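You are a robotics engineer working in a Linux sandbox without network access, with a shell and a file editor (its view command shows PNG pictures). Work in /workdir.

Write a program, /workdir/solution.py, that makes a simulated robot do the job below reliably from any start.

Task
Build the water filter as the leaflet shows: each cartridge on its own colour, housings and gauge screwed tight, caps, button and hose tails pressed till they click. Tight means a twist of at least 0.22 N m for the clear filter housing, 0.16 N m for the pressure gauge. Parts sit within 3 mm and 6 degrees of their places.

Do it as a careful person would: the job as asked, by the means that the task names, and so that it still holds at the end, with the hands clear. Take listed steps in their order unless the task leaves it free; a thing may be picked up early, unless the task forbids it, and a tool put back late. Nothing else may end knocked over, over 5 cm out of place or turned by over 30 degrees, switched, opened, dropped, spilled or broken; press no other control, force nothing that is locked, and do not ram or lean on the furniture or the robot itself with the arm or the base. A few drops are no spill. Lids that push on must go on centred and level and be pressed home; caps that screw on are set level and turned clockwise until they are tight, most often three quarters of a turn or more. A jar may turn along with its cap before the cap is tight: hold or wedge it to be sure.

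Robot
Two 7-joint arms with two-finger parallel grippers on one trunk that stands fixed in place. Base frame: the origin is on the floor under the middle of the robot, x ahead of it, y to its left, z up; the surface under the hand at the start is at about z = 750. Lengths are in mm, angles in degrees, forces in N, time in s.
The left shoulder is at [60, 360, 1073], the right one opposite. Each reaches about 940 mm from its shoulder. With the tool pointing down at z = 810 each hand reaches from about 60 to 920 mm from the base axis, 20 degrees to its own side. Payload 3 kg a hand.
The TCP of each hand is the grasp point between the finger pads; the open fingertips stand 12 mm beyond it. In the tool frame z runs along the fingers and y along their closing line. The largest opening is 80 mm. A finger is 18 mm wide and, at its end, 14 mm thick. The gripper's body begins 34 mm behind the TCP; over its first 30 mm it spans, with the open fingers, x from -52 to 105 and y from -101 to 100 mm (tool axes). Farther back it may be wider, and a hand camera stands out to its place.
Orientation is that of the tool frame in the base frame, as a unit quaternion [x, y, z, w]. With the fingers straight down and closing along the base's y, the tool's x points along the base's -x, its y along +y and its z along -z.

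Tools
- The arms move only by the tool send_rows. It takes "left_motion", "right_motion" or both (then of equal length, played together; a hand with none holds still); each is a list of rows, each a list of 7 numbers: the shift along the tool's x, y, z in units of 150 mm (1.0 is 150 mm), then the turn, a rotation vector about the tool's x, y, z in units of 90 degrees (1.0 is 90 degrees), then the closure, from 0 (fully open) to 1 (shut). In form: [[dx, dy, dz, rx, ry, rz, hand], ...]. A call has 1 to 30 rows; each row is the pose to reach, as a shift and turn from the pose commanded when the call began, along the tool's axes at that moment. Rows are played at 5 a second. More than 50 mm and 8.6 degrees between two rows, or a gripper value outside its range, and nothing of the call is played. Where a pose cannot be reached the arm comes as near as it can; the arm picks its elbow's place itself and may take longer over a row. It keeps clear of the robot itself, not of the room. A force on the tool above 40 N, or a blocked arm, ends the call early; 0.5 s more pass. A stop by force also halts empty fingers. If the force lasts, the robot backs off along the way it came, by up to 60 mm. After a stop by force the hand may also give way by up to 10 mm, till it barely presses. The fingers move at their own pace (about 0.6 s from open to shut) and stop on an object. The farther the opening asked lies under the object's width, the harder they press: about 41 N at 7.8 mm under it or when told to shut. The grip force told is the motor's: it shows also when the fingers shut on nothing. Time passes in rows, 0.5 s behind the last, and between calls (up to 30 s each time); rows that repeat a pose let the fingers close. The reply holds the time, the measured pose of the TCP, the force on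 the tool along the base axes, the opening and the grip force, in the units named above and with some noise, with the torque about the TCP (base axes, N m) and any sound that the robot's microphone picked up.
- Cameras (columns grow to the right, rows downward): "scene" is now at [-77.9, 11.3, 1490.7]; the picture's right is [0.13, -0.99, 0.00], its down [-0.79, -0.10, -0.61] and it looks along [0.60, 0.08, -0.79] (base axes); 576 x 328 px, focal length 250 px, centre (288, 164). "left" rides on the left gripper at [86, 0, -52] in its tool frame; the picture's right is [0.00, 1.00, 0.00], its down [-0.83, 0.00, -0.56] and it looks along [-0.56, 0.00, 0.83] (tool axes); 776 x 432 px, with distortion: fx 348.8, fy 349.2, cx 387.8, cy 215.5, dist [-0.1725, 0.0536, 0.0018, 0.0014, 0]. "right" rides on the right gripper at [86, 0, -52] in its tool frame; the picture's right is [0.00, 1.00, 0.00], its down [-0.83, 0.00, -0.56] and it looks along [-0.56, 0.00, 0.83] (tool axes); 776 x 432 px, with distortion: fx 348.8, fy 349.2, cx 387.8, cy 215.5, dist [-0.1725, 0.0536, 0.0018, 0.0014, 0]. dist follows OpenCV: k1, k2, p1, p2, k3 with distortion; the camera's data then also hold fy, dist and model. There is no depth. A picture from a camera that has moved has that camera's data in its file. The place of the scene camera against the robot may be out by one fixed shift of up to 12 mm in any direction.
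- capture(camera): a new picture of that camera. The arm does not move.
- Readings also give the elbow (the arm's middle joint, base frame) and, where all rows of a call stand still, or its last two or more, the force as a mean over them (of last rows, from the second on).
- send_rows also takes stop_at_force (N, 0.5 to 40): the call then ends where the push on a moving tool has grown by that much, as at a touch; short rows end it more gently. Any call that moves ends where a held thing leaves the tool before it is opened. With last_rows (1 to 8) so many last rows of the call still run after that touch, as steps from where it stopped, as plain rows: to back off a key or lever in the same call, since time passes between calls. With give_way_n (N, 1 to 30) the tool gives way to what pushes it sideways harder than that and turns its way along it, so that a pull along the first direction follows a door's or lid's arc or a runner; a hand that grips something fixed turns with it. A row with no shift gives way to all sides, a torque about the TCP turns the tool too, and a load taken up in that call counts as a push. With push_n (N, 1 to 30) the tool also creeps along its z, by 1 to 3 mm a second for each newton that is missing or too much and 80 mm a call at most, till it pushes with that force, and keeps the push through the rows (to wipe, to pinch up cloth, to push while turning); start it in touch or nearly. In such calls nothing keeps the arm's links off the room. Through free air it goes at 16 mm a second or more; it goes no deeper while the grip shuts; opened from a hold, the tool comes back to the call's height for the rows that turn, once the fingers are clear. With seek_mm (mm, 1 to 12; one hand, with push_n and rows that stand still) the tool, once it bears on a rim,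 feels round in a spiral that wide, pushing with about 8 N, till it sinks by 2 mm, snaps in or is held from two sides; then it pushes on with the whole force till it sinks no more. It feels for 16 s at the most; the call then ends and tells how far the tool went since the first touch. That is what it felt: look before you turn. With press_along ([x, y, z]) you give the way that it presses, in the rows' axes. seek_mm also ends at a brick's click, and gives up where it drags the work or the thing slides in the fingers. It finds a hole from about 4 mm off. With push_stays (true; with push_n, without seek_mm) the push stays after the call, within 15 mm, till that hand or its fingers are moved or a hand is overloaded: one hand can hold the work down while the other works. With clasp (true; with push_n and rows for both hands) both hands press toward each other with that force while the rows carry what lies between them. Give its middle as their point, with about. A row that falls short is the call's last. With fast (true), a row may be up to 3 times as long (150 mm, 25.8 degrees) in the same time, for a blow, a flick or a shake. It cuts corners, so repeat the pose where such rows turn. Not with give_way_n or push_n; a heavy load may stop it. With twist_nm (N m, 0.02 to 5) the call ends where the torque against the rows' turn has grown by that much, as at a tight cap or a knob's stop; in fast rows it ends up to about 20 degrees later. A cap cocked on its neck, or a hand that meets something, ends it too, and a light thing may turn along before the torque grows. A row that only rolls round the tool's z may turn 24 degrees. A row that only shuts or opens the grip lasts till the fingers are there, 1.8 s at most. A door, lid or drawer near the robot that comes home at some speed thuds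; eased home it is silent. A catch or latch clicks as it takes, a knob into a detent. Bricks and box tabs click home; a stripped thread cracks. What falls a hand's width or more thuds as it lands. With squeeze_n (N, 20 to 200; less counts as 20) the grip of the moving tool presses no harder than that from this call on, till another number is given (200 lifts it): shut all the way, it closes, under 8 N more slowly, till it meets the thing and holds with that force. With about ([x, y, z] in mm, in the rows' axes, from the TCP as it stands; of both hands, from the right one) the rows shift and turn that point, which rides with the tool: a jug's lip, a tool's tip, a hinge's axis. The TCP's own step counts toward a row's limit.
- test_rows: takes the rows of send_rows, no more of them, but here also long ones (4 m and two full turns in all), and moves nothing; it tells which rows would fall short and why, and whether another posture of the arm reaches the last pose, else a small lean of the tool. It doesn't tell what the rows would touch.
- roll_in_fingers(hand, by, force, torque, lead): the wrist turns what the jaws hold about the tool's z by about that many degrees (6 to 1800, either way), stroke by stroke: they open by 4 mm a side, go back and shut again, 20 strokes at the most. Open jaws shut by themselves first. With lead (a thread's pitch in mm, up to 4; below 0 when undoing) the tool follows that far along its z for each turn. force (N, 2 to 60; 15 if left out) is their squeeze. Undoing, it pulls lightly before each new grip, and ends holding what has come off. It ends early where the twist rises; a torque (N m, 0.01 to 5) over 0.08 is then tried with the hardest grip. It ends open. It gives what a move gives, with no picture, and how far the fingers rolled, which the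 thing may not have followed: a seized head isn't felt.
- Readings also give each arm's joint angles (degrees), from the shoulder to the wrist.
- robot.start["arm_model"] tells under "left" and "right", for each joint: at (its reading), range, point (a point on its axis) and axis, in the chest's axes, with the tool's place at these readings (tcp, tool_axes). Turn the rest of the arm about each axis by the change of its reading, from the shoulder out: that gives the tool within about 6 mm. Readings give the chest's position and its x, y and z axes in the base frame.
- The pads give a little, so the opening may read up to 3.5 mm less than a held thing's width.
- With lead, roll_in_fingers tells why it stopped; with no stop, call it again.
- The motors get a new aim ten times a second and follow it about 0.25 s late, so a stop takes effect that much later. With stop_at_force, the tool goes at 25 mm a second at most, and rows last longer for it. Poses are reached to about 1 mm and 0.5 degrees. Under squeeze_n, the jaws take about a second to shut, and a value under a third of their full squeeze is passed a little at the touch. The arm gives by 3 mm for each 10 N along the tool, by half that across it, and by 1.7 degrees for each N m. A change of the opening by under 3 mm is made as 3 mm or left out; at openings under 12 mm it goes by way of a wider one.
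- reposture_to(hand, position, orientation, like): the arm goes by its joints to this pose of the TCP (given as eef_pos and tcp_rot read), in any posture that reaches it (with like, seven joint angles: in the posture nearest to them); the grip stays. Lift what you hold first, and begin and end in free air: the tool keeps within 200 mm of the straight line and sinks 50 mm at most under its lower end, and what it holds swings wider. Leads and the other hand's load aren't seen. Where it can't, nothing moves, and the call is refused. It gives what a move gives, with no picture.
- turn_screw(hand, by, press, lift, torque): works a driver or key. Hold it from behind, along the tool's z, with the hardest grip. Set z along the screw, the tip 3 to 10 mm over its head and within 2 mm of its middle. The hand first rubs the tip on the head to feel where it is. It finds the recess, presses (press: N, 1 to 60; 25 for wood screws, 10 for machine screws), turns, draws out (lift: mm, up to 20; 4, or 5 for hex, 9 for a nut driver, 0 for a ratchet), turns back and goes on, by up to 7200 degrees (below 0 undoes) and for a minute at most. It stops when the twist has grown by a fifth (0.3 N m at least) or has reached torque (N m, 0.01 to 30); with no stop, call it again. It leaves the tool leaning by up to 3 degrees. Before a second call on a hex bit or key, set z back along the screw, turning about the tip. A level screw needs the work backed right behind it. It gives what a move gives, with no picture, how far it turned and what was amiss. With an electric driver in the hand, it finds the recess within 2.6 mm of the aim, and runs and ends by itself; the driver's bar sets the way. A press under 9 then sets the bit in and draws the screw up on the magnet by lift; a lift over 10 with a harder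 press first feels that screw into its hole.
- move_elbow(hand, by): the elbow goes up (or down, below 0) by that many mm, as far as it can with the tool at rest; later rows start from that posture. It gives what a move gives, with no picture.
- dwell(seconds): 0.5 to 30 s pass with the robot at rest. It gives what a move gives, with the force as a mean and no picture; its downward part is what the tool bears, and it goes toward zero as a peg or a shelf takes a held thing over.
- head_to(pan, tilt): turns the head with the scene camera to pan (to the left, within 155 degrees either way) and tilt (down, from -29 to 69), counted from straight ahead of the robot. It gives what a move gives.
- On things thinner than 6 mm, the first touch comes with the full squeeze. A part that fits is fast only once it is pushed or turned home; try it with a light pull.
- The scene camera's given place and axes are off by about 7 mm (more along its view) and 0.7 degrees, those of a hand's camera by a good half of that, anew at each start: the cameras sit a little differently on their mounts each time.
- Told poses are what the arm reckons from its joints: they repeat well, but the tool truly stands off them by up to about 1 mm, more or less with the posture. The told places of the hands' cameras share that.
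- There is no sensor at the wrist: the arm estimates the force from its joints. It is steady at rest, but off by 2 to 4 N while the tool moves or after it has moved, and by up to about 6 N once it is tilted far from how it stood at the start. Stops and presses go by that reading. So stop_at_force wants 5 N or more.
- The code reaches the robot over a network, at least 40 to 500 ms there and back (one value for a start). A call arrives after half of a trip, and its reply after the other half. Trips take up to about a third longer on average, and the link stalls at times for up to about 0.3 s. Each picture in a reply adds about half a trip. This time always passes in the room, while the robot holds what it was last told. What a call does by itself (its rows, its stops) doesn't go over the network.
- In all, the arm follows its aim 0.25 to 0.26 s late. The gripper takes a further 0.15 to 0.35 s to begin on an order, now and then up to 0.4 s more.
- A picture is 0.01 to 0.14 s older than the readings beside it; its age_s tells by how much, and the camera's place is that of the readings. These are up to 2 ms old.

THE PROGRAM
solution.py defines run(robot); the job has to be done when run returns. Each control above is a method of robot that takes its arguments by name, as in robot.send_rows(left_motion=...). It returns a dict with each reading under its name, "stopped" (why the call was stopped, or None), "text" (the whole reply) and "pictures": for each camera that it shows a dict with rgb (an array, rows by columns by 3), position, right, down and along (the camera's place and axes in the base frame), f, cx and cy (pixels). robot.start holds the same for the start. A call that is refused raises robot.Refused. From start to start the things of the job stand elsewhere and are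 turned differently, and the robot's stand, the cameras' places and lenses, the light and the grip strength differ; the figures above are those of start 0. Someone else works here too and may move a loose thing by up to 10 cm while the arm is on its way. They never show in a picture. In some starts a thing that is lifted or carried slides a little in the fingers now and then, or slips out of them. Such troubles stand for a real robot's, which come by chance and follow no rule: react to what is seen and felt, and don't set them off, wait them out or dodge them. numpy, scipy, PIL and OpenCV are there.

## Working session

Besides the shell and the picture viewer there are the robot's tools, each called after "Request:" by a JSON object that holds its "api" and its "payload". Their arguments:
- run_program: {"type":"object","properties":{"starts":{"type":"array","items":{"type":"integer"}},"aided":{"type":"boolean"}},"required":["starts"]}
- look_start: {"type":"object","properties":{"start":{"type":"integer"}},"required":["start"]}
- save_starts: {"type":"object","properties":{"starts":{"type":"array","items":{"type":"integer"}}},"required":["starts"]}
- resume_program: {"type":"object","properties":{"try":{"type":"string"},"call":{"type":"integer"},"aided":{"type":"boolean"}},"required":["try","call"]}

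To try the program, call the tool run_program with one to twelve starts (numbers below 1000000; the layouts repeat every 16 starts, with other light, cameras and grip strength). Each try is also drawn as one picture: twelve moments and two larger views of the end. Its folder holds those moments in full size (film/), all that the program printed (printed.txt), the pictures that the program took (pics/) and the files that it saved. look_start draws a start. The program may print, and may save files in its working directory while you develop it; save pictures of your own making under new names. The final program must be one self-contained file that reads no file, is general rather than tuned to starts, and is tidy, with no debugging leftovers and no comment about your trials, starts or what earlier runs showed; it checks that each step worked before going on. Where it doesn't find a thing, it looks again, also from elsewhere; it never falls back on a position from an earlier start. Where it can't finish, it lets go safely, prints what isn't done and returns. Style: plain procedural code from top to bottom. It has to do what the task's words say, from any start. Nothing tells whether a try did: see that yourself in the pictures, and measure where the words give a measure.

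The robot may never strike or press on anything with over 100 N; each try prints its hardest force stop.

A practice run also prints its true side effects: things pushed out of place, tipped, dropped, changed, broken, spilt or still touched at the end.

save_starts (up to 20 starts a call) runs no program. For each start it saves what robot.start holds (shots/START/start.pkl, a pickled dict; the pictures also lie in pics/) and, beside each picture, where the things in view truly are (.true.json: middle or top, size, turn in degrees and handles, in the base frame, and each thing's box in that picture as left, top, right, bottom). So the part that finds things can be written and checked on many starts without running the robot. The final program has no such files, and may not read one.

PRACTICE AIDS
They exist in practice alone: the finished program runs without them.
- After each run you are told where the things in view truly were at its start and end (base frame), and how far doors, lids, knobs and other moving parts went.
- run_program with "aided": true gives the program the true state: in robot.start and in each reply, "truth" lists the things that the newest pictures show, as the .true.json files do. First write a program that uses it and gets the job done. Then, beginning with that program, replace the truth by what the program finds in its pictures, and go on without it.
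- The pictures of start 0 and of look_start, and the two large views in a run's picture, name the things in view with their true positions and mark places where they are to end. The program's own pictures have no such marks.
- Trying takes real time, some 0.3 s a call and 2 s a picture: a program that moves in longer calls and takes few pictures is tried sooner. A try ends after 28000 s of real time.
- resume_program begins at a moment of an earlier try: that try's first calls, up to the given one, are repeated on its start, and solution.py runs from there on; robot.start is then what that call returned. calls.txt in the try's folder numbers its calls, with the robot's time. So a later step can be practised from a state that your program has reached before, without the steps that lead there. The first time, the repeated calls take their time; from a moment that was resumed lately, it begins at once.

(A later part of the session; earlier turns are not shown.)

```bash
cd /workdir; cat src/h_clear.py src/i_look.py
```

```text
# ---------------------------------------------------------------- keeping clear

# The hand's body, the box on its back, the camera and the wrist: lower and upper corners in the tool's axes.
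HAND_BOXES = [((-24, -102, -60), (24, 102, -34)), ((-32, -102, -100), (32, 102, -60)), ((-52, -14, -82), (-28, 14, -42)),
              ((20, -16, -98), (110, 16, -48)), ((-52, -52, -240), (52, 52, -100))]
FAR = 30.0          # gaps wider than this are all alike
BLOCKED = 100.0     # the cost of a pose for each loose thing that has to be moved out of its way
SHELF_Z = 1380.0    # the underside of the shelf over the back of the bench


def filled(low, high, step):
    """Points all through a box."""
    sides = [np.linspace(a, b, int(np.ceil((b - a) / step)) + 1) for a, b in zip(low, high)]
    return np.stack(np.meshgrid(*sides), -1).reshape(-1, 3)


def skin(thing):
    """Points on the thing's outside."""
    tubes, boxes = solids([thing], True)
    points = [p + filled((*low[:2], high[2]), high, 12) @ rot.T for _, p, rot, low, high in boxes]
    for _, foot, axis, _, outer, length in tubes:
        rim = outer * heading(np.linspace(0, 360, int(8 + outer / 2), endpoint=False)) @ frame(axis, [0.6, 0.7, 0.1]).T
        points += [foot + axis * z + rim for z in np.linspace(0, length, int(length / 12) + 2)] + [foot + axis * length + rim / 2]
    return np.concatenate(points)


def obstacles(ignore=()):
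    """Points on all that stands about, each lot with its thing if that is a loose part, else with None."""
    follow()
    lots = [(thing if thing["on"] is None and thing["kind"] in END_GRIP else None, skin(thing))
            for thing in S["things"] if not any(thing is other for other in ignore)]
    lots += [(None, p + filled((*low[:2], high[2]), high, 14) @ rot.T) for _, p, rot, low, high in S["leaflet"]]
    return lots + [(None, points) for points in S["fixtures"]]


def load_boxes(hand):
    """A box round what the hand holds, in the tool's axes."""
    if not held(hand):
        return []
    points = skin(new_thing(held(hand)["kind"], *held(hand)["local"]))
    return [(points.min(0), points.max(0))]


def moving_boxes(hand):
    return HAND_BOXES + finger_boxes(max(S["gap"][hand], reading(hand, "opening"))) + load_boxes(hand)


def gaps(points, boxes, p, rot):
    """For each pose of the tool, the gap between its boxes and the points."""
    low, high = np.array(boxes, float).transpose(1, 0, 2)
    points = points[((points > p.min(0) - 300) & (points < p.max(0) + 300)).all(1)]
    local = (points - p[:, None]) @ rot
    pose, point = np.nonzero(((local > low.min(0) - FAR) & (local < high.max(0) + FAR)).all(-1))
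    near, gap = local[pose, point][:, None], np.full(len(p), FAR)
    np.minimum.at(gap, pose, np.linalg.norm(np.maximum(np.maximum(low - near, near - high), 0), axis=-1).min(1))
    return gap


def underside(boxes, rot):
    """For each attitude of the tool, the height of its boxes' lowest corner over the TCP."""
    return (np.array(boxes, float) * rot[:, None, None, 2]).min(2).sum(-1).min(-1)


def meets_shelf(p, rot):
    """For each pose of the tool, whether the wrist would come too near the shelf."""
    wrist = p - 235 * rot[:, :, 2]
    return (wrist[:, 0] + 80 > S["shelf"]) & (wrist[:, 2] + 80 > SHELF_Z)


def rate(hand, p, rot, boxes, lots, approach=60.0):
    """The cost of each pose, reached along the fingers (infinite if it can't be), and the loose thing in its way."""
    q, awkward = postures(hand, np.concatenate([p, p - approach * rot[:, :, 2]]), np.concatenate([rot, rot]))
    wrist, cost = forward(hand, q[:len(p)])[2][:, 5], awkward.reshape(2, -1).max(0)
    cost[(p[:, 2] + underside(HAND_BOXES, rot) < MAT_Z + 4) | (wrist[:, 2] < MAT_Z + 80) | meets_shelf(p - approach * rot[:, :, 2], rot)] = np.inf
    swept, blocker = [(np.subtract(low, (0, 0, approach)), high) for low, high in boxes + HAND_BOXES], [None] * len(p)
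    for thing, points in lots:
        gap = np.minimum(gaps(points, swept, p, rot), np.linalg.norm(points[::3] - wrist[:, None], axis=2).min(1) - 75)
        cost += np.where(gap < 3, BLOCKED if thing else np.inf, (np.maximum(20 - gap, 0) / 5) ** 2)
        blocker = [thing if close else before for close, before in zip(gap < 3, blocker)]
    return cost, blocker


def way_across(hand, p, rot, limit):
    """Poses from the hand's own to this one, turning as the joints would: straight, but for keeping x under the limit
    and keeping wide of the shoulder."""
    (p0, rot0), ends = aimed_pose(hand), (reading(hand, "joint angles"), postures(hand, p, rot)[0][0])
    places, attitudes, _, _ = forward(hand, np.linspace(*ends, 21))
    if np.linalg.norm(places[-1] - p) > 5 or angle_of(attitudes[-1] @ rot.T) > 1.5:
        raise Trouble(f"the {hand} hand does not reach {p.round()}")
    between = np.linspace(*np.minimum([p0, p], (limit, np.inf, np.inf)), 12)
    outward = (between - (60, 360 * SIDE[hand], 0)) * (1, 1, 0)
    far = np.linalg.norm(outward, axis=1, keepdims=True)
    corners = np.vstack([p0, between + unit(outward) * np.maximum(np.minimum(np.linspace(far[0], far[-1], 12), 480) - far, 0), p])
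    lengths = np.r_[0, np.linalg.norm(np.diff(corners, axis=0), axis=1).cumsum()]
    spin = 20 * angle_of(attitudes[1:] @ attitudes[:-1].transpose(0, 2, 1)).max()
    count = int(max(lengths[-1] / (25 if held(hand) else 40), spin / 7)) + 2
    attitudes = forward(hand, np.linspace(*ends, count))[1]
    attitudes[0], attitudes[-1] = rot0, rot
    return np.stack([np.interp(np.linspace(0, lengths[-1], count), lengths, side) for side in corners.T], 1), attitudes


def clear_way(hand, p, rot, limit):
    """The way across, raised over all things. Loads go low, unless a part that is not found may stand anywhere."""
    (places, attitudes), boxes = way_across(hand, p, rot, limit), moving_boxes(hand)
    points = np.concatenate([np.zeros((1, 3))] + [points for _, points in obstacles([held(hand)])])
    high = np.linalg.norm((places[-1] - places[0])[:2]) > 60 and (not held(hand) or missing())
    needed = np.maximum(places[:, 2], MAT_Z + (175 if high else 20) - underside(boxes, attitudes))
    count = np.arange(len(places))
    ramp = 20 * np.maximum(np.abs(count - count[:, None]) - 2, 0)
    while True:
        places[:, 2] = (needed - ramp).max(1)
        close = gaps(points, boxes, places, attitudes) < 18
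        if not close.any():
            return places, attitudes
        needed[close] = places[close, 2] + 15


def go_across(hand, p, rot):
    """Go up as far as is needed, across, in front of the shelf if need be, and down. Tells whether the hand got there."""
    start, ways = aimed_pose(hand), []
    for limit in (np.inf, 650, 550, 450):
        ways.append(clear_way(hand, p, rot, limit))
        if not meets_shelf(*ways[-1]).any():
            break
    across, step = list(zip(*min(ways, key=lambda way: meets_shelf(*way).sum()))), 25 if held(hand) else 40
    poses = [start] + line(start, across[0], step) + across + across[-1:] + line(across[-1], (p, rot), step) + [(p, rot)]
    if send(hand, poses[1:]) and any(word in (S["reading"]["stopped"] or "") for word in ("blocked", "force")):
        reached = np.argmin([np.linalg.norm(place - tool_pose(hand)[0]) for place, _ in poses])
        send(hand, line(aimed_pose(hand), poses[max(reached - 2, 0)], 15))
        raise Trouble(f"the {hand} arm met something on its way")
    return arrived(hand, p, rot)


def travel(hand, p, rot):
    """Go to a pose. An arm that falls short takes a new posture high over the front of the bench and goes on from there."""
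    if not go_across(hand, p, rot):
        (x, y, z), attitude = aimed_pose(hand)
        high = 1010 - underside(moving_boxes(hand), np.array([attitude, DOWN])).min()
        for corner in ((x, y, max(z, 1040)), (min(x, 480), y, max(z, 1040)), (min(x, 480), y, max(z, high))):
            send(hand, line(aimed_pose(hand), (np.array(corner), attitude), 25))
        go_by_joints(hand, np.array([480, 300 * SIDE[hand], high]), DOWN)
        if not go_across(hand, p, rot):
            raise Trouble(f"the {hand} hand does not get to {p.round()}")


def park(hand):
    """Take the hand out of the way of the other arm, and give its own arm an easy posture."""
    p = np.array([300, 580 * SIDE[hand], 1120])
    if not arrived(hand, p, DOWN):
        travel(hand, p, DOWN)
        if np.abs(reading(hand, "joint angles") - postures(hand, p, DOWN)[0][0]).max() > 15:
            go_by_joints(hand, p, DOWN)


# ---------------------------------------------------------------- looking

WANTED = {"base": 1, "ring": 3, "cap": 3, "orange": 1, "black": 1, "housing": 3, "white": 1,
          "button": 1, "tail": 2, "gauge": 1, "pin": 3}
# The views over the bench, for the left hand and mirrored for the right: spot looked at, yaw, lean and distance.
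OVERVIEW = [(640, 130, 30, 10, 400), (680, 430, 10, 12, 400), (420, 490, 0, 24, 390), (400, 250, 80, 12, 380),
            (500, 110, -20, 20, 360), (450, 40, -60, 0, 400), (540, 360, -100, 24, 370), (350, 540, -50, 20, 380)]
BENCH = cells((235, -620), (1000, 720))
YAWS = np.arange(0, 360, 15)
FAINT = ("tail", "housing", "white")        # shiny, clear or shaded, so that less of their outline shows


def missing():
    """The kinds of part of which fewer are known than the leaflet lists."""
    return [kind for kind, number in WANTED.items() if kind != "pin" and len(things_of(kind)) < number]


def look(hand):
    follow()
    return make_view(call("capture", camera=hand)["pictures"][hand], hand)


def viewpoint(hand, spot, yaw, lean, far):
    """The tool's pose from which its camera has this spot in the middle of the picture."""
    rot, (place, axes) = tool_down(yaw, lean), S["mount"][hand]
    return spot - rot @ (place + axes[:, 2] * far), rot


def overview(shift=0.0):
    views = []
    for hand in HANDS:
        park(OTHER[hand])
        S["gap"][hand], side = 80.0, SIDE[hand]
        for x, y, yaw, lean, far in OVERVIEW:
            pose = viewpoint(hand, np.array([x, y * side, MAT_Z]), (yaw + shift) * side, lean, far)
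            if postures(hand, *pose)[1][0] < np.inf:
                travel(hand, *pose)
                views.append(look(hand))
    return views


def refit(thing, views, spread, axes=np.eye(3), starts=(), least=0.32, reaches=(8, 5, 3, 2, 2)):
    """Fit a known thing anew, also from other starting poses. If the pictures don't bear it out, it stays as it was."""
    before, tries = (thing["p"], thing["rot"]), []
    for p, rot in (before, *starts):
        thing.update(p=p, rot=rot)
        tries.append(dict(fit(thing, views, spread, axes, reaches)))
    rivals = [one for one in tries if one["evidence"] > tries[0]["evidence"] + 2 and one["score"] > max(0.9 * tries[0]["score"], 0.2)]
    thing.update(max(rivals, key=lambda one: one["evidence"], default=tries[0]))
    note_fit(thing, before, tries)  #DEV
    if thing["score"] < least * (0.55 if thing["kind"] in FAINT else 1):
        thing["p"], thing["rot"] = before
        return False
    return True


def reversed_pose(part):
    """The part's pose if it lay the other way round."""
    length = 99.0 if part["kind"] in COLOURS else height_of(part["kind"])
    return part["p"] + part["rot"][:, 2] * length, part["rot"] * (1, -1, -1)


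def mind_hole(part, views):
    """Only the hole tells the two ends of a button or a cap apart: see at which end it is."""
    vote, axis = 0.0, part["rot"][:, 2]
    for view in views if part["kind"] in ("button", "cap") else ():
        end = np.sign((view["eye"] - middle(part)) @ axis)
        face = middle(part) + end * axis * height_of(part["kind"]) / 2
        far, facing = np.linalg.norm(view["eye"] - face), abs(unit(view["eye"] - face) @ axis)
        circles = face + np.multiply.outer((0.5, 2.2, 6.8), heading(YAWS) @ part["rot"].T)
        px = project(view, circles)
        if facing > max(0.25, far / 1000) and in_picture(view, px).all():
            if (cast(view["eye"], circles[1], *others(part, view))[1] > far - 5).all():
                light = sample(view["smooth"], px).sum(-1)
                vote -= end * facing / far * (0.72 - np.percentile(light[:2], 25) / (np.median(light[2]) + 1))
    if vote < 0:
        part["p"], part["rot"] = reversed_pose(part)


def mind_pin(part, views):
    """Only the pin tells the two ends of the white cartridge apart: see, over all looks so far, at which end it stands out."""
    vote = part.get("pin", 0.0)
    for view, end in [(view, end) for view in views for end in (-1, 1)]:
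        axis = part["rot"][:, 2] * end
        face = part["p"] + (part["rot"][:, 2] + axis) * 49.5
        far, sight_line = np.linalg.norm(view["eye"] - face), unit(view["eye"] - face)
        points = face + np.linspace(3, 6.5, 8)[:, None, None] * axis + np.multiply.outer((-8.5, 0, 8.5), unit(np.cross(axis, sight_line)))
        px = project(view, points)
        if -0.2 < sight_line @ axis < 0.5 and in_picture(view, px).all():
            if (cast(view["eye"], points[3], *others(part, view))[1] > far - 10).all():
                rgb = sample(view["smooth"], px)
                contrast = np.linalg.norm(rgb[:, ::2] - rgb[:, 1:2], axis=-1).min(1) / (np.linalg.norm(rgb[:, 1], axis=-1) + 20)
                vote += end * (min(np.percentile(contrast, 35), 0.3) - 0.14)
    if vote < 0:
        part["p"], part["rot"] = reversed_pose(part)
    part["pin"] = abs(vote)


def settle(part, views):
    """See which way round a part is. If it seems nearly upright on the table, the mat or a puck, it stands exactly so."""
    (mind_pin if part["kind"] == "white" and tilt_of(part) > 50 else mind_hole)(part, views)
    floor = min((TABLE_Z, MAT_Z, PUCK_Z)[:2 + (part["kind"] == "ring")], key=lambda z: abs(z - part["p"][2]))
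    if part["kind"] in END_GRIP and tilt_of(part) < 9:
        displace(part, middle(part), np.zeros(3), swing(part["rot"][:, 2], UP))
        if abs(part["p"][2] - floor) < 3.6:
            part["p"] = np.r_[part["p"][:2], floor]
        fit(part, views, (3, 3, 0.1, 0.05, 0.05, 0.05), reaches=(4, 2, 2))


def take_stock(views, xy):
    """Check the loose things over this grid against the pictures, drop those that are gone, and find what is missing.
    A part that the pictures bear out poorly is kept only if a fresh search finds nothing better."""
    assembly, doubted = [thing for thing in S["things"] if thing["on"] == "base"], []
    for thing in list(S["things"]):
        own, place = best_views(thing, views), middle(thing)[:2]
        if thing["on"] is None and len(own) > 1 and (place > xy[0, 0]).all() and (place < xy[-1, -1]).all():
            if refit(thing, own, (3, 3, 2, 1, 1, 2) if thing["kind"] == "base" else (3, 3, 2, 8, 8, 8), least=0.3):
                settle(thing, own)
                if thing["score"] < 0.45 and thing["kind"] in END_GRIP:
                    doubted.append(thing)
                    forget(thing)
            elif thing["kind"] != "pin":
                forget(thing)
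    if not things_of("base"):
        S["things"] = [thing for thing in S["things"] if thing["on"] != "base"]
        find(views, xy, "base", 1)
        S["things"] += assembly
        if not things_of("base"):
            S["things"] += doubted
            return
    S["base"] = things_of("base")[0]
    follow()
    for kind, number in WANTED.items():
        for thing in find(views, xy, kind, number - len(things_of(kind))):
            settle(thing, best_views(thing, views))
    for kind in S["lost"] - {"base"}:
        if len(things_of(kind)) < WANTED[kind] and kind == S["step"][0] and not seat_taken():
            find_on_seat(views)
        find(views, cells(S["base"]["p"][:2] - 160, S["base"]["p"][:2] + 160), kind, WANTED[kind] - len(things_of(kind)), MAT_Z + SLAB)
    for thing in doubted:
        if thing["kind"] in missing() and not any(inside(other, middle(thing)) for other in things_of(thing["kind"])):
            S["things"].append(thing)
    note_stock()  #DEV


def cell_of(points):
    """The indices of the bench's cells under these points."""
    cell = np.clip(np.round((points[..., :2] - BENCH[0, 0]) / CELL).astype(int), 0, np.subtract(BENCH.shape[:2], 1))
    return cell[..., 0], cell[..., 1]


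def map_bench(views):
    """Note how much bare mat or table is round each cell, the pucks under the rings, and the large things at the back."""
    bare = [(votes(views, BENCH, colour, z) > 0.7).astype(np.uint8) for colour, z in (("mat", MAT_Z), ("wood", TABLE_Z))]
    mat, wood = (cv2.distanceTransform(np.pad(cell, 1), cv2.DIST_L2, 5)[1:-1, 1:-1] * CELL for cell in bare)
    pieces, sizes = cv2.connectedComponentsWithStats(cv2.dilate((mat > CELL).astype(np.uint8), np.ones((9, 9))))[1:3]
    corners = cv2.boxPoints(cv2.minAreaRect(cv2.findNonZero(((pieces == 1 + sizes[1:, 4].argmax()) & (mat > CELL)).astype(np.uint8))))
    board = cv2.dilate(cv2.fillConvexPoly(np.zeros_like(bare[0]), corners.round().astype(np.int32), 1), np.ones((7, 7)))
    S["room"], S["floor"] = np.where(board, mat, wood - 25), np.where(board, MAT_Z, TABLE_Z)
    back, large = BENCH[board > 0][:, 0].max(), cv2.morphologyEx(1 - bare[1], cv2.MORPH_OPEN, np.ones((31, 31))) > 0
    S["shelf"], clutter = back + 100, at_level(BENCH, TABLE_Z + 150)[::5, ::5][(large & (BENCH[..., 0] > back + 70))[::5, ::5]]
    for _, p, rot, low, high in S["leaflet"]:
        across = (clutter - p) @ rot[:, 1]
        clutter = clutter[(across < low[1] - 60) | (across > high[1] + 60)]
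        under = p + filled((low[0] + 40, low[1], 0), (low[0] + 40, high[1], 0), 3) @ rot.T
        across = (under[wood[cell_of(under)] == 0] - p) @ rot[:, 1]
        if len(across) > 100:
            low[1], high[1] = across.min() - 5, across.max() + 5
    S["fixtures"] = [np.concatenate([clutter, clutter - 70 * UP, np.zeros((1, 3))])]
    S["fixtures"] += [np.r_[ring["p"][:2], MAT_Z + 7] + 28 * heading(YAWS) for ring in things_of("ring") if ring["p"][2] > MAT_Z + 6]


def first_survey():
    """Look over the whole bench, and again from other sides while anything is not found."""
    views = overview()
    find_leaflet(calibrate(views))
    for shift in (25, -25, None):
        base = things_of("base") or find(views, BENCH, "base", 1)
        balance(views, base[0]["p"] * (1, 0, 1) + (-40, 50, 0) if base else np.array([500, 50, MAT_Z]))
        take_stock(views, BENCH)
        if not missing() or shift is None:
            break
        views += overview(shift)
    if not things_of("base"):
        raise Trouble("the base is not to be seen")
    map_bench(views)


def look_round(spot):
    """Take stock of all that is near a spot, from three sides."""
    spot, lots, options = np.r_[spot[:2], MAT_Z], obstacles(), []
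    for hand in HANDS:
        p, rot = (np.array(column) for column in zip(*(viewpoint(hand, spot, yaw, 16, 340) for yaw in YAWS)))
        cost = np.minimum(rate(hand, p, rot, finger_boxes(80), lots)[0], BLOCKED)
        for first in range(len(YAWS)):
            for apart in (3, 5):
                three = (first + apart * np.arange(3)) % len(YAWS)
                options.append((cost[three].sum() - apart + 3 * (hand != S["busy"]), hand, three[cost[three] < BLOCKED], p, rot))
    _, hand, chosen, p, rot = min(options, key=lambda option: option[0])
    park(OTHER[hand])
    S["gap"][hand], views = 80.0, []
    for k in chosen:
        travel(hand, p[k], rot[k])
        views.append(look(hand))
    take_stock(views, cells(spot[:2] - 210, spot[:2] + 210))
```

```bash
cd /workdir; cat src/j_take.py src/l_run.py
```

```text
# ---------------------------------------------------------------- taking parts and setting them down

# Grips from a part's end and from its side: the width between the pads, the TCP's distance from its foot, and how far askew.
END_GRIP = {"button": (18.7, 18.5), "tail": (9.8, 32), "gauge": (37.1, 26), "ring": (5.3, 14.2), "cap": (24.7, 18),
            "housing": (37, 152), **{colour: (32.4, 92) for colour in COLOURS}}
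SIDE_GRIP = {"tail": (17.1, (8,), (0, 14, 28)), "housing": (53, (80, 95, 65, 110, 50, 35), (0, 18, 30)),
             **{colour: (32, (45, 58, 32, 72, 20, 84), (0, 22, 45)) for colour in COLOURS}}
RING_WALL = 25.3
HOVER = 60.0
MOST_LEAN = (-28.0, 45.0)       # with the hand low over the bench: the camera downward, and upward


def grasps(part):
    """The ways to take a part. From the "end" it can be mounted, from the "side" handed over, else only moved."""
    kind, foot, axis, tilt = part["kind"], part["p"], part["rot"][:, 2], tilt_of(part)
    bearing, (width, height), ways = bearing_of(part), END_GRIP[kind], []
    if kind == "ring":
        for yaw in YAWS:
            aligned = swing(UP, axis) @ tool_down(yaw)
            for n, rot in enumerate((aligned, tool_down(yaw))[:1 + (tilt > 5)]):
                ways += [("end", 2 * n, width, 14, foot + axis * 2.5 + side * RING_WALL * aligned[:, 1] - rot[:, 2] * (height - 2.5), rot)
                         for side in (-1, 1)]
    elif tilt < 9:
        ways = [("end", 0, width, width + 15, foot + axis * height, swing(UP, axis) @ tool_down(yaw)) for yaw in YAWS]
    elif tilt > 50 and kind in SIDE_GRIP:
        across, heights, skews = SIDE_GRIP[kind]
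        for askew in {sign * skew for skew in skews for sign in (-1, 1)}:
            slant = np.radians(abs(askew))
            gap = max(across + 15, across / np.cos(slant) + 18 * np.tan(slant) + 7)
            for flip in (0, 180):
                rot, use = tool_down(bearing + askew + flip), "other" if flip or askew else "side"
                ways += [(use, (askew / 8) ** 2 + n, across, gap, foot + axis * s, rot) for n, s in enumerate(heights)]
                ways += [("other", (askew / 8) ** 2 + 5, width, width + 15, foot + axis * 29, rot)] * (kind == "tail")
    else:
        for flip, lean in ((180, max(-tilt, MOST_LEAN[0])), (0, min(tilt, MOST_LEAN[1]))):
            for yaw, askew in [(yaw, 0) for yaw in YAWS[::2]] if tilt > 160 else [(bearing + flip, a) for a in (0, -18, 18)]:
                for share in (1, 0.6, 0.2):
                    rot = tool_down(yaw + askew, lean * share)
                    ways.append(("other", (askew / 8) ** 2 + max(tilt - abs(lean) * share, 0) / 6, width, width + 15,
                                 foot + axis * (height - 8.5) - rot[:, 2] * 8.5, rot))
    on_slab = over_base(middle(part)) and middle(part)[2] > MAT_Z + SLAB and lowest(part) > MAT_Z + 20
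    floor = max(lowest(part), (S["base"]["p"][2] + SLAB + 0.5) * on_slab)
    for use, cost, width, gap, p, rot in ways:
        tips = p + filled((-9, -gap / 2 - 14, 12), (9, gap / 2 + 14, 12), 9) @ rot.T
        too_low = max(floor + (1.6 if kind == "ring" else 2.5) - tips[:, 2].min(), 0)
        cost += 3 * max((S["floor"][cell_of(tips)] + 1 - tips[:, 2] - too_low).max(), 0) + 8 * too_low * (kind == "ring")
        cost += 25 * sum(np.linalg.norm(p - plan["p"]) < 14 and angle_of(rot @ plan["rot"].T) < 25 for plan in S["failed"])
        yield dict(part=part, use=use, cost=cost, p=p + UP * too_low, rot=rot, width=width, gap=gap)


def best_grasp(part, afterwards):
    """The cheapest way to take a part, given the cost of what must follow for each hand and kind of grip."""
    every, lots, plans = list(grasps(part)), obstacles([part]), []
    for width, gap in {(way["width"], way["gap"]) for way in every}:
        ways = [way for way in every if (way["width"], way["gap"]) == (width, gap)]
        p, rot = (np.array([way[key] for way in ways]) for key in ("p", "rot"))
        for hand in HANDS:
            cost, blocker = rate(hand, p, rot, finger_boxes(gap) + finger_boxes(width), lots)
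            cost += 1.0 * (hand != S["busy"]) + angle_of(rot @ DOWN.T) / 120 + np.maximum(-SIDE[hand] * p[:, 1], 0) / 60
            plans += [dict(way, hand=hand, blocker=thing, cost=way["cost"] + more + afterwards.get((hand, way["use"]), 0))
                      for way, more, thing in zip(ways, cost, blocker)]
    return min(plans, key=lambda plan: plan["cost"])


def confirm(hand, part):
    """Find a loose part anew in a close picture or else in one from higher up, with more of it in view and less shade."""
    p, rot = aimed_pose(hand)
    for higher, least in ((0, 0.32), (80, 0.48)):
        if higher:
            move(hand, p + UP * higher, rot)
        views = [look(hand)]
        if refit(part, views, (4, 4, 1, 6, 6, 6), least=least, reaches=(12, 8, 5, 3, 2)):
            settle(part, views)
            if higher:
                move(hand, p, rot)
            return
    raise Trouble(f"the {part['kind']} is not where it was")


def check_hold(hand, view, spread):
    """See how the part sits in the fingers. The spread is along and about the tool's axes."""
    part, rot = held(hand), view["tool_axes"]
    slid = [(part["p"] - UP * far, part["rot"]) for far in (3.5, 7, 12) if spread[2] > 1.2]
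    if refit(part, [view], spread, rot, slid, least=0.22):
        mind_hole(part, [view])
    attach(part, hand)


def seize(hand, part, width, slack=0.0):
    """Shut the fingers on a part, which comes to lie midway between the pads."""
    opening = grip(hand, 0, 20 if part["kind"] == "ring" else 200)
    if not width - 2.5 < opening < width + 1.7 + slack:
        grip(hand, width + 12)
        raise Trouble(f"the fingers did not get the {part['kind']}")
    attach(part, hand)
    (foot, axes), askew = part["local"], max(opening - width - 1.5, 0) / 22
    axis, along = unit(np.clip(axes[:, 2], (-1, -askew, -1), (1, askew, 1))), foot @ axes[:, 2]
    aside = np.copysign(RING_WALL - 1.2, foot[1]) * (part["kind"] == "ring")
    part.update(local=((foot - axes[:, 2] * along) * (1, 0, 1) + axis * along + (0, aside, 0), swing(axes[:, 2], axis) @ axes), width=width)


def pick(plan):
    """Look at a part from just above it and take it. Tells whether it still lay so that the plan held."""
    hand, part = plan["hand"], plan["part"]
    park(OTHER[hand])
    S["gap"][hand], S["spot"] = plan["gap"], middle(part)
    S["failed"].append(plan)
    travel(hand, plan["p"] - plan["rot"][:, 2] * HOVER, plan["rot"])
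    confirm(hand, part)
    apart = lambda way: np.linalg.norm(way["p"] - plan["p"]) + angle_of(way["rot"] @ plan["rot"].T)
    way = min((way for way in grasps(part) if all(way[key] == plan[key] for key in ("use", "width", "gap"))), key=apart, default=None)
    if way is None or apart(way) > 14:
        S["failed"].pop()
        return False
    if feel_to(hand, way["p"], way["rot"]) > 4 and tool_pose(hand)[0][2] > MAT_Z + 15.5:
        raise Trouble(f"the fingers do not get down beside the {part['kind']}")
    if part["kind"] == "ring":
        move(hand, way["p"], way["rot"])
    seize(hand, part, way["width"], way["gap"] - way["width"] - 6 if way["use"] == "other" else part["kind"] == "ring")
    check_hold(hand, look(hand), (0.8, 0.4, 1.0, 0.3, 0.5 if way["use"] == "end" else 3, 0.3))
    p, rot = aimed_pose(hand)
    if not pull_free(hand, line((p, rot), (p + UP * 20, rot), 5)):
        let_go(hand)
        raise Trouble(f"the {part['kind']} does not come free")
    S["failed"].pop()
    S["spot"] = None
    return True


def meeting(giver):
    """Where the giver holds its part upright, low over the bench, for the other hand to take it from above."""
    part, taker = held(giver), OTHER[giver]
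    (foot, axes), lots, base = part["local"], obstacles([part]), S["base"]["p"]
    p, rot, cost = [], [], []
    for ahead in (0.3, 0.7):
        level = frame([ahead, -SIDE[giver], 0], -UP)
        for x in (420, base[0] - 110, base[0] - 50):
            for y in (0, 90 * SIDE[giver]):
                for z in (920, 960, 1000, 1050, 1100):
                    p.append((x, y, z))
                    rot.append(swing(level @ axes[:, 2], UP) @ level)
                    cost.append((z - 920) / 25 + abs(x - base[0] + 110) / 30)
    p, rot = np.array(p), np.array(rot)
    cost += rate(giver, p, rot, finger_boxes(80) + load_boxes(giver), lots, 110)[0]
    top, down = p + rot @ foot + UP * END_GRIP[part["kind"]][1], np.array([frame(-UP, one[:, 2]) for one in rot])
    cost += rate(taker, top, down, [], lots)[0]
    if cost.min() >= BLOCKED:
        raise Trouble("there is no room to pass a part from hand to hand")
    return p[cost.argmin()], rot[cost.argmin()]


def hand_over(giver):
    """Stand a part that is held from its side upright, see it from two places, and take it by its end with the other hand."""
    part, taker = held(giver), OTHER[giver]
    (width, height), wide = END_GRIP[part["kind"]], reading(giver, "opening") + 16
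    travel(giver, *meeting(giver))
    follow()
    (pads, level), views = tool_pose(giver), []

    def end():
        axis = part["rot"][:, 2]
        return part["p"] + axis * max(height, (pads - part["p"]) @ axis + 24), frame(-axis, level[:, 2])

    S["gap"][taker] = width + 16
    for aside in (-70 * np.sign(level[0, 1]), 0):
        travel(taker, end()[0] + UP * HOVER + level[:, 1] * aside, end()[1])
        views.append(look(taker))
    slid = [(part["p"] + way * far, part["rot"]) for way in (-UP, level[:, 2]) for far in (5, 10)]
    if not refit(part, views, (3, 1.5, 2.5, 1, 4, 1), level, slid, least=0.25):
        raise Trouble(f"the {part['kind']} is not seen in the other hand")
    attach(part, giver)
    if feel_to(taker, *end()) > 3:
        raise Trouble(f"the fingers do not get down beside the {part['kind']}")
    follow()
    seize(taker, part, width, 2)
    grip(giver, wide)
    back_off(giver, 110)
    check_hold(taker, look(taker), (1.0, 0.4, 1.0, 0.3, 1.5, 0.3))
    park(giver)
    return taker


def loosen(hand, by):
    """Take the load off the hand, then open it by so much."""
    follow()
    held(hand)["on"] = None
    eased = (0, 0, -0.42 * max(-reading(hand, "force") @ tool_pose(hand)[1][:, 2], 0))
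    send_rows(hand, [(eased, np.zeros(3), gap) for gap in (0, reading(hand, "opening") + by)])


def let_go(hand):
    """Open the hand and draw it back. Out of a ring it leans away, so as not to wedge."""
    part = held(hand)
    ring = part["kind"] == "ring"
    loosen(hand, 4 if ring else 12)
    for lean in (6, 14) if ring else (0,):
        p, rot = aimed_pose(hand)
        leaned = turn(np.cross(UP, p - middle(part)), lean) @ rot
        out = p + 13 * (rot - leaned)[:, 2] + UP
        if pull_free(hand, line((p, rot), (out, leaned)) + line((out, leaned), (out - 25 * leaned[:, 2], leaned), 5)):
            return back_off(hand, HOVER - 26)
    raise Trouble(f"the fingers do not come away from the {part['kind']}")


def within_reach(hand, spots):
    """Whether the hand works with ease at these spots on the bench."""
    return np.abs(np.hypot(spots[:, 0] - 60, spots[:, 1] - 360 * SIDE[hand]) - 510) < 230


def set_down(hand, for_both=False):
    """Put the held part on a free spot: as upright as can be, or lying if it is held from the side."""
    part = held(hand)
    kind, (foot, axes), lots = part["kind"], part["local"], obstacles([part])
    slant, half = np.degrees(np.arctan2(-axes[0, 2], -axes[2, 2])), height_of(kind) / 2
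    lying = kind in SIDE_GRIP and bool(abs(slant) > 60)
    rot = np.array([tool_down(yaw, 0 if lying else np.clip(-slant, *MOST_LEAN)) for yaw in YAWS])
    rot = rot[(rot @ axes)[:, 0, 2] > -0.3] if lying else rot[::2]
    under = lowest(new_thing(kind, rot[0] @ foot, rot[0] @ axes))
    boxes = finger_boxes(reading(hand, "opening") + 15) + load_boxes(hand) + [((-125, -102, -98), (125, 102, -48))] * lying
    spots = np.dstack([BENCH, S["floor"]])[::5, ::5][S["room"][::5, ::5] > radius_of(kind) + 10]
    free = cKDTree(np.concatenate([points for _, points in lots])[:, :2]).query(spots[:, :2])[0] - radius_of(kind)
    merit = np.minimum(free, 110) - 0.12 * np.linalg.norm(spots - tool_pose(hand)[0], axis=1)
    merit -= 200 * for_both * ~within_reach(OTHER[hand], spots)
    merit[(free < 15) | ~within_reach(hand, spots)] = -np.inf
    plans = []
    while len(plans) < 6 and merit.max() > -np.inf:
        spot = spots[merit.argmax()]
        p = spot - (rot @ (foot + axes[:, 2] * half)) * (1, 1, 0) + UP * (0.7 - under)
        ends = cell_of(spot + np.multiply.outer((-half, half), rot @ axes[:, 2]))
        flat = ((S["floor"][ends] == spot[2]) & (S["room"][ends] > 15)).all(0)
        cost = np.where(flat, angle_of(rot @ tool_pose(hand)[1].T) / 120, np.inf)
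        if cost.min() < np.inf:
            cost += rate(hand, p, rot, boxes, lots)[0]
        if cost.min() < BLOCKED:
            plans.append((cost.min() - merit.max() / 8, p[cost.argmin()], rot[cost.argmin()]))
        merit[np.linalg.norm(spots - spot, axis=1) < 40] = -np.inf
    if not plans:
        raise Trouble(f"there is no room to set the {kind} down")
    _, p, rot = min(plans, key=lambda plan: plan[0])
    travel(hand, p - rot[:, 2] * 25, rot)
    feel_to(hand, p, rot, step=3)
    let_go(hand)
    if not lying and kind != "ring":
        tilt = min((tilt for tilt, _ in RESTS[kind]), key=lambda tilt: abs(tilt - tilt_of(part)))
        part.update(resting(kind, middle(part)[:2], tilt, bearing_of(part), p[2] - 0.7 + under))


# ---------------------------------------------------------------- the job

# The leaflet's steps in their order: the kind of part and its place on the base.
STEPS = ([("button", "button"), ("tail", "in"), ("tail", "out"), ("gauge", "gauge")] + [("ring", colour) for colour in COLOURS]
         + [(colour, colour) for colour in COLOURS] + [(kind, colour) for kind in ("cap", "housing") for colour in COLOURS])


def next_move(kind, mounts):
    """The plan for the next part to take: one of this kind, or a thing that is in its way."""
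    best, afterwards = min(mounts.values(), key=lambda plan: plan["cost"]), {}
    detour = best["cost"] + 30
    for hand in HANDS:
        afterwards.update({(hand, "end"): min(mounts[hand]["cost"], detour), (hand, "other"): detour + 10,
                           (hand, "side"): 5 + min(mounts[OTHER[hand]]["cost"], detour)})
    plan = min((best_grasp(part, afterwards) for part in things_of(kind) if not part["on"]), key=lambda plan: plan["cost"])
    plan["mount"] = plan["use"] != "other" and mounts[plan["hand"] if plan["use"] == "end" else OTHER[plan["hand"]]]["cost"] <= detour
    plan["blocker"] = best["blocker"] or plan["blocker"]
    for _ in range(3):
        if plan["blocker"] and plan["cost"] < np.inf:
            plan = dict(best_grasp(plan["blocker"], {(hand, "other"): 10 for hand in HANDS}), mount=False)
    if plan["blocker"] or plan["cost"] == np.inf:
        raise Trouble(f"no hand can get at the {plan['part']['kind']}")
    return plan


def free_hands():
    """Leave a held part on its seat if it has entered there, else put it on the bench, and get the hands clear."""
    for hand in (S["busy"], OTHER[S["busy"]]):
        if held(hand) and reading(hand, "opening") < 2:
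            forget(held(hand))
        p, rot = aimed_pose(hand)
        if held(hand) and held(hand) is seat_taken():
            let_go(hand)
        elif p[2] < (900 if held(hand) else 1100):
            pull_free(hand, line((p, rot), (p + 50 * (UP if held(hand) else -rot[:, 2]), rot), 5))
    for hand in HANDS:
        if held(hand):
            park(OTHER[hand])
            check_hold(hand, look(hand), (1.5, 0.5, 2, 0.5, 5, 0.5))
            set_down(hand)


def recover():
    """After trouble: get the hands free, and look round where it happened."""
    spot, S["spot"] = tool_pose(S["busy"])[0] if S["spot"] is None else S["spot"], None
    free_hands()
    look_round(spot)


def install(kind):
    """Do one step of the leaflet, clearing the way, standing the part up and starting again as often as need be."""
    trouble, failures = None, 0
    for _ in range(30):
        try:
            if trouble:
                trouble = None
                recover()
            if not things_of("base") or all(part["on"] for part in things_of(kind)):
                take_stock(overview(20 * failures), BENCH)
            if not things_of("base") or all(part["on"] for part in things_of(kind)):
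                raise Trouble(f"the {kind if things_of('base') else 'base'} is not to be seen")
            mounts = {hand: mounting(hand) for hand in HANDS}
            best = min(mounts.values(), key=lambda plan: plan["cost"])
            if seat_taken() and best["cost"] < BLOCKED:
                say(f"PLAN #{DEV['n']} finish", S["step"])  #DEV
                return finish(seat_taken(), best)
            plan = next_move(kind, mounts)
            note_plan(plan)  #DEV
            if pick(plan):
                hand = hand_over(plan["hand"]) if plan["use"] == "side" else plan["hand"]
                if plan["mount"]:
                    return mount(hand)
                set_down(hand, for_both=plan["part"]["kind"] == kind)
        except Trouble as error:
            trouble, failures = error, failures + 1
            note_trouble(error)  #DEV
            if failures > 13:
                raise
            print(f"Trying again because {error}.")
    raise Trouble(f"the {kind} could not be brought to its seat")


def wind_up():
    """Put down what is still held and take both hands clear."""
    try:
        if any(held(hand) for hand in HANDS):
            free_hands()
        for hand in (S["busy"], OTHER[S["busy"]]):
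            park(hand)
    except Trouble as trouble:
        print(f"The hands could not be taken clear: {trouble}.")


def run(robot):
    begin(robot)
    left = list(STEPS)
    try:
        first_survey()
        while left:
            S["step"] = left[0]
            install(left[0][0])
            left.pop(0)
        print("The water filter is built.")
    except Trouble as trouble:
        print(f"Stopped because {trouble}. Not done:", ", ".join(f"{kind} ({place})" for kind, place in left))
    wind_up()
```

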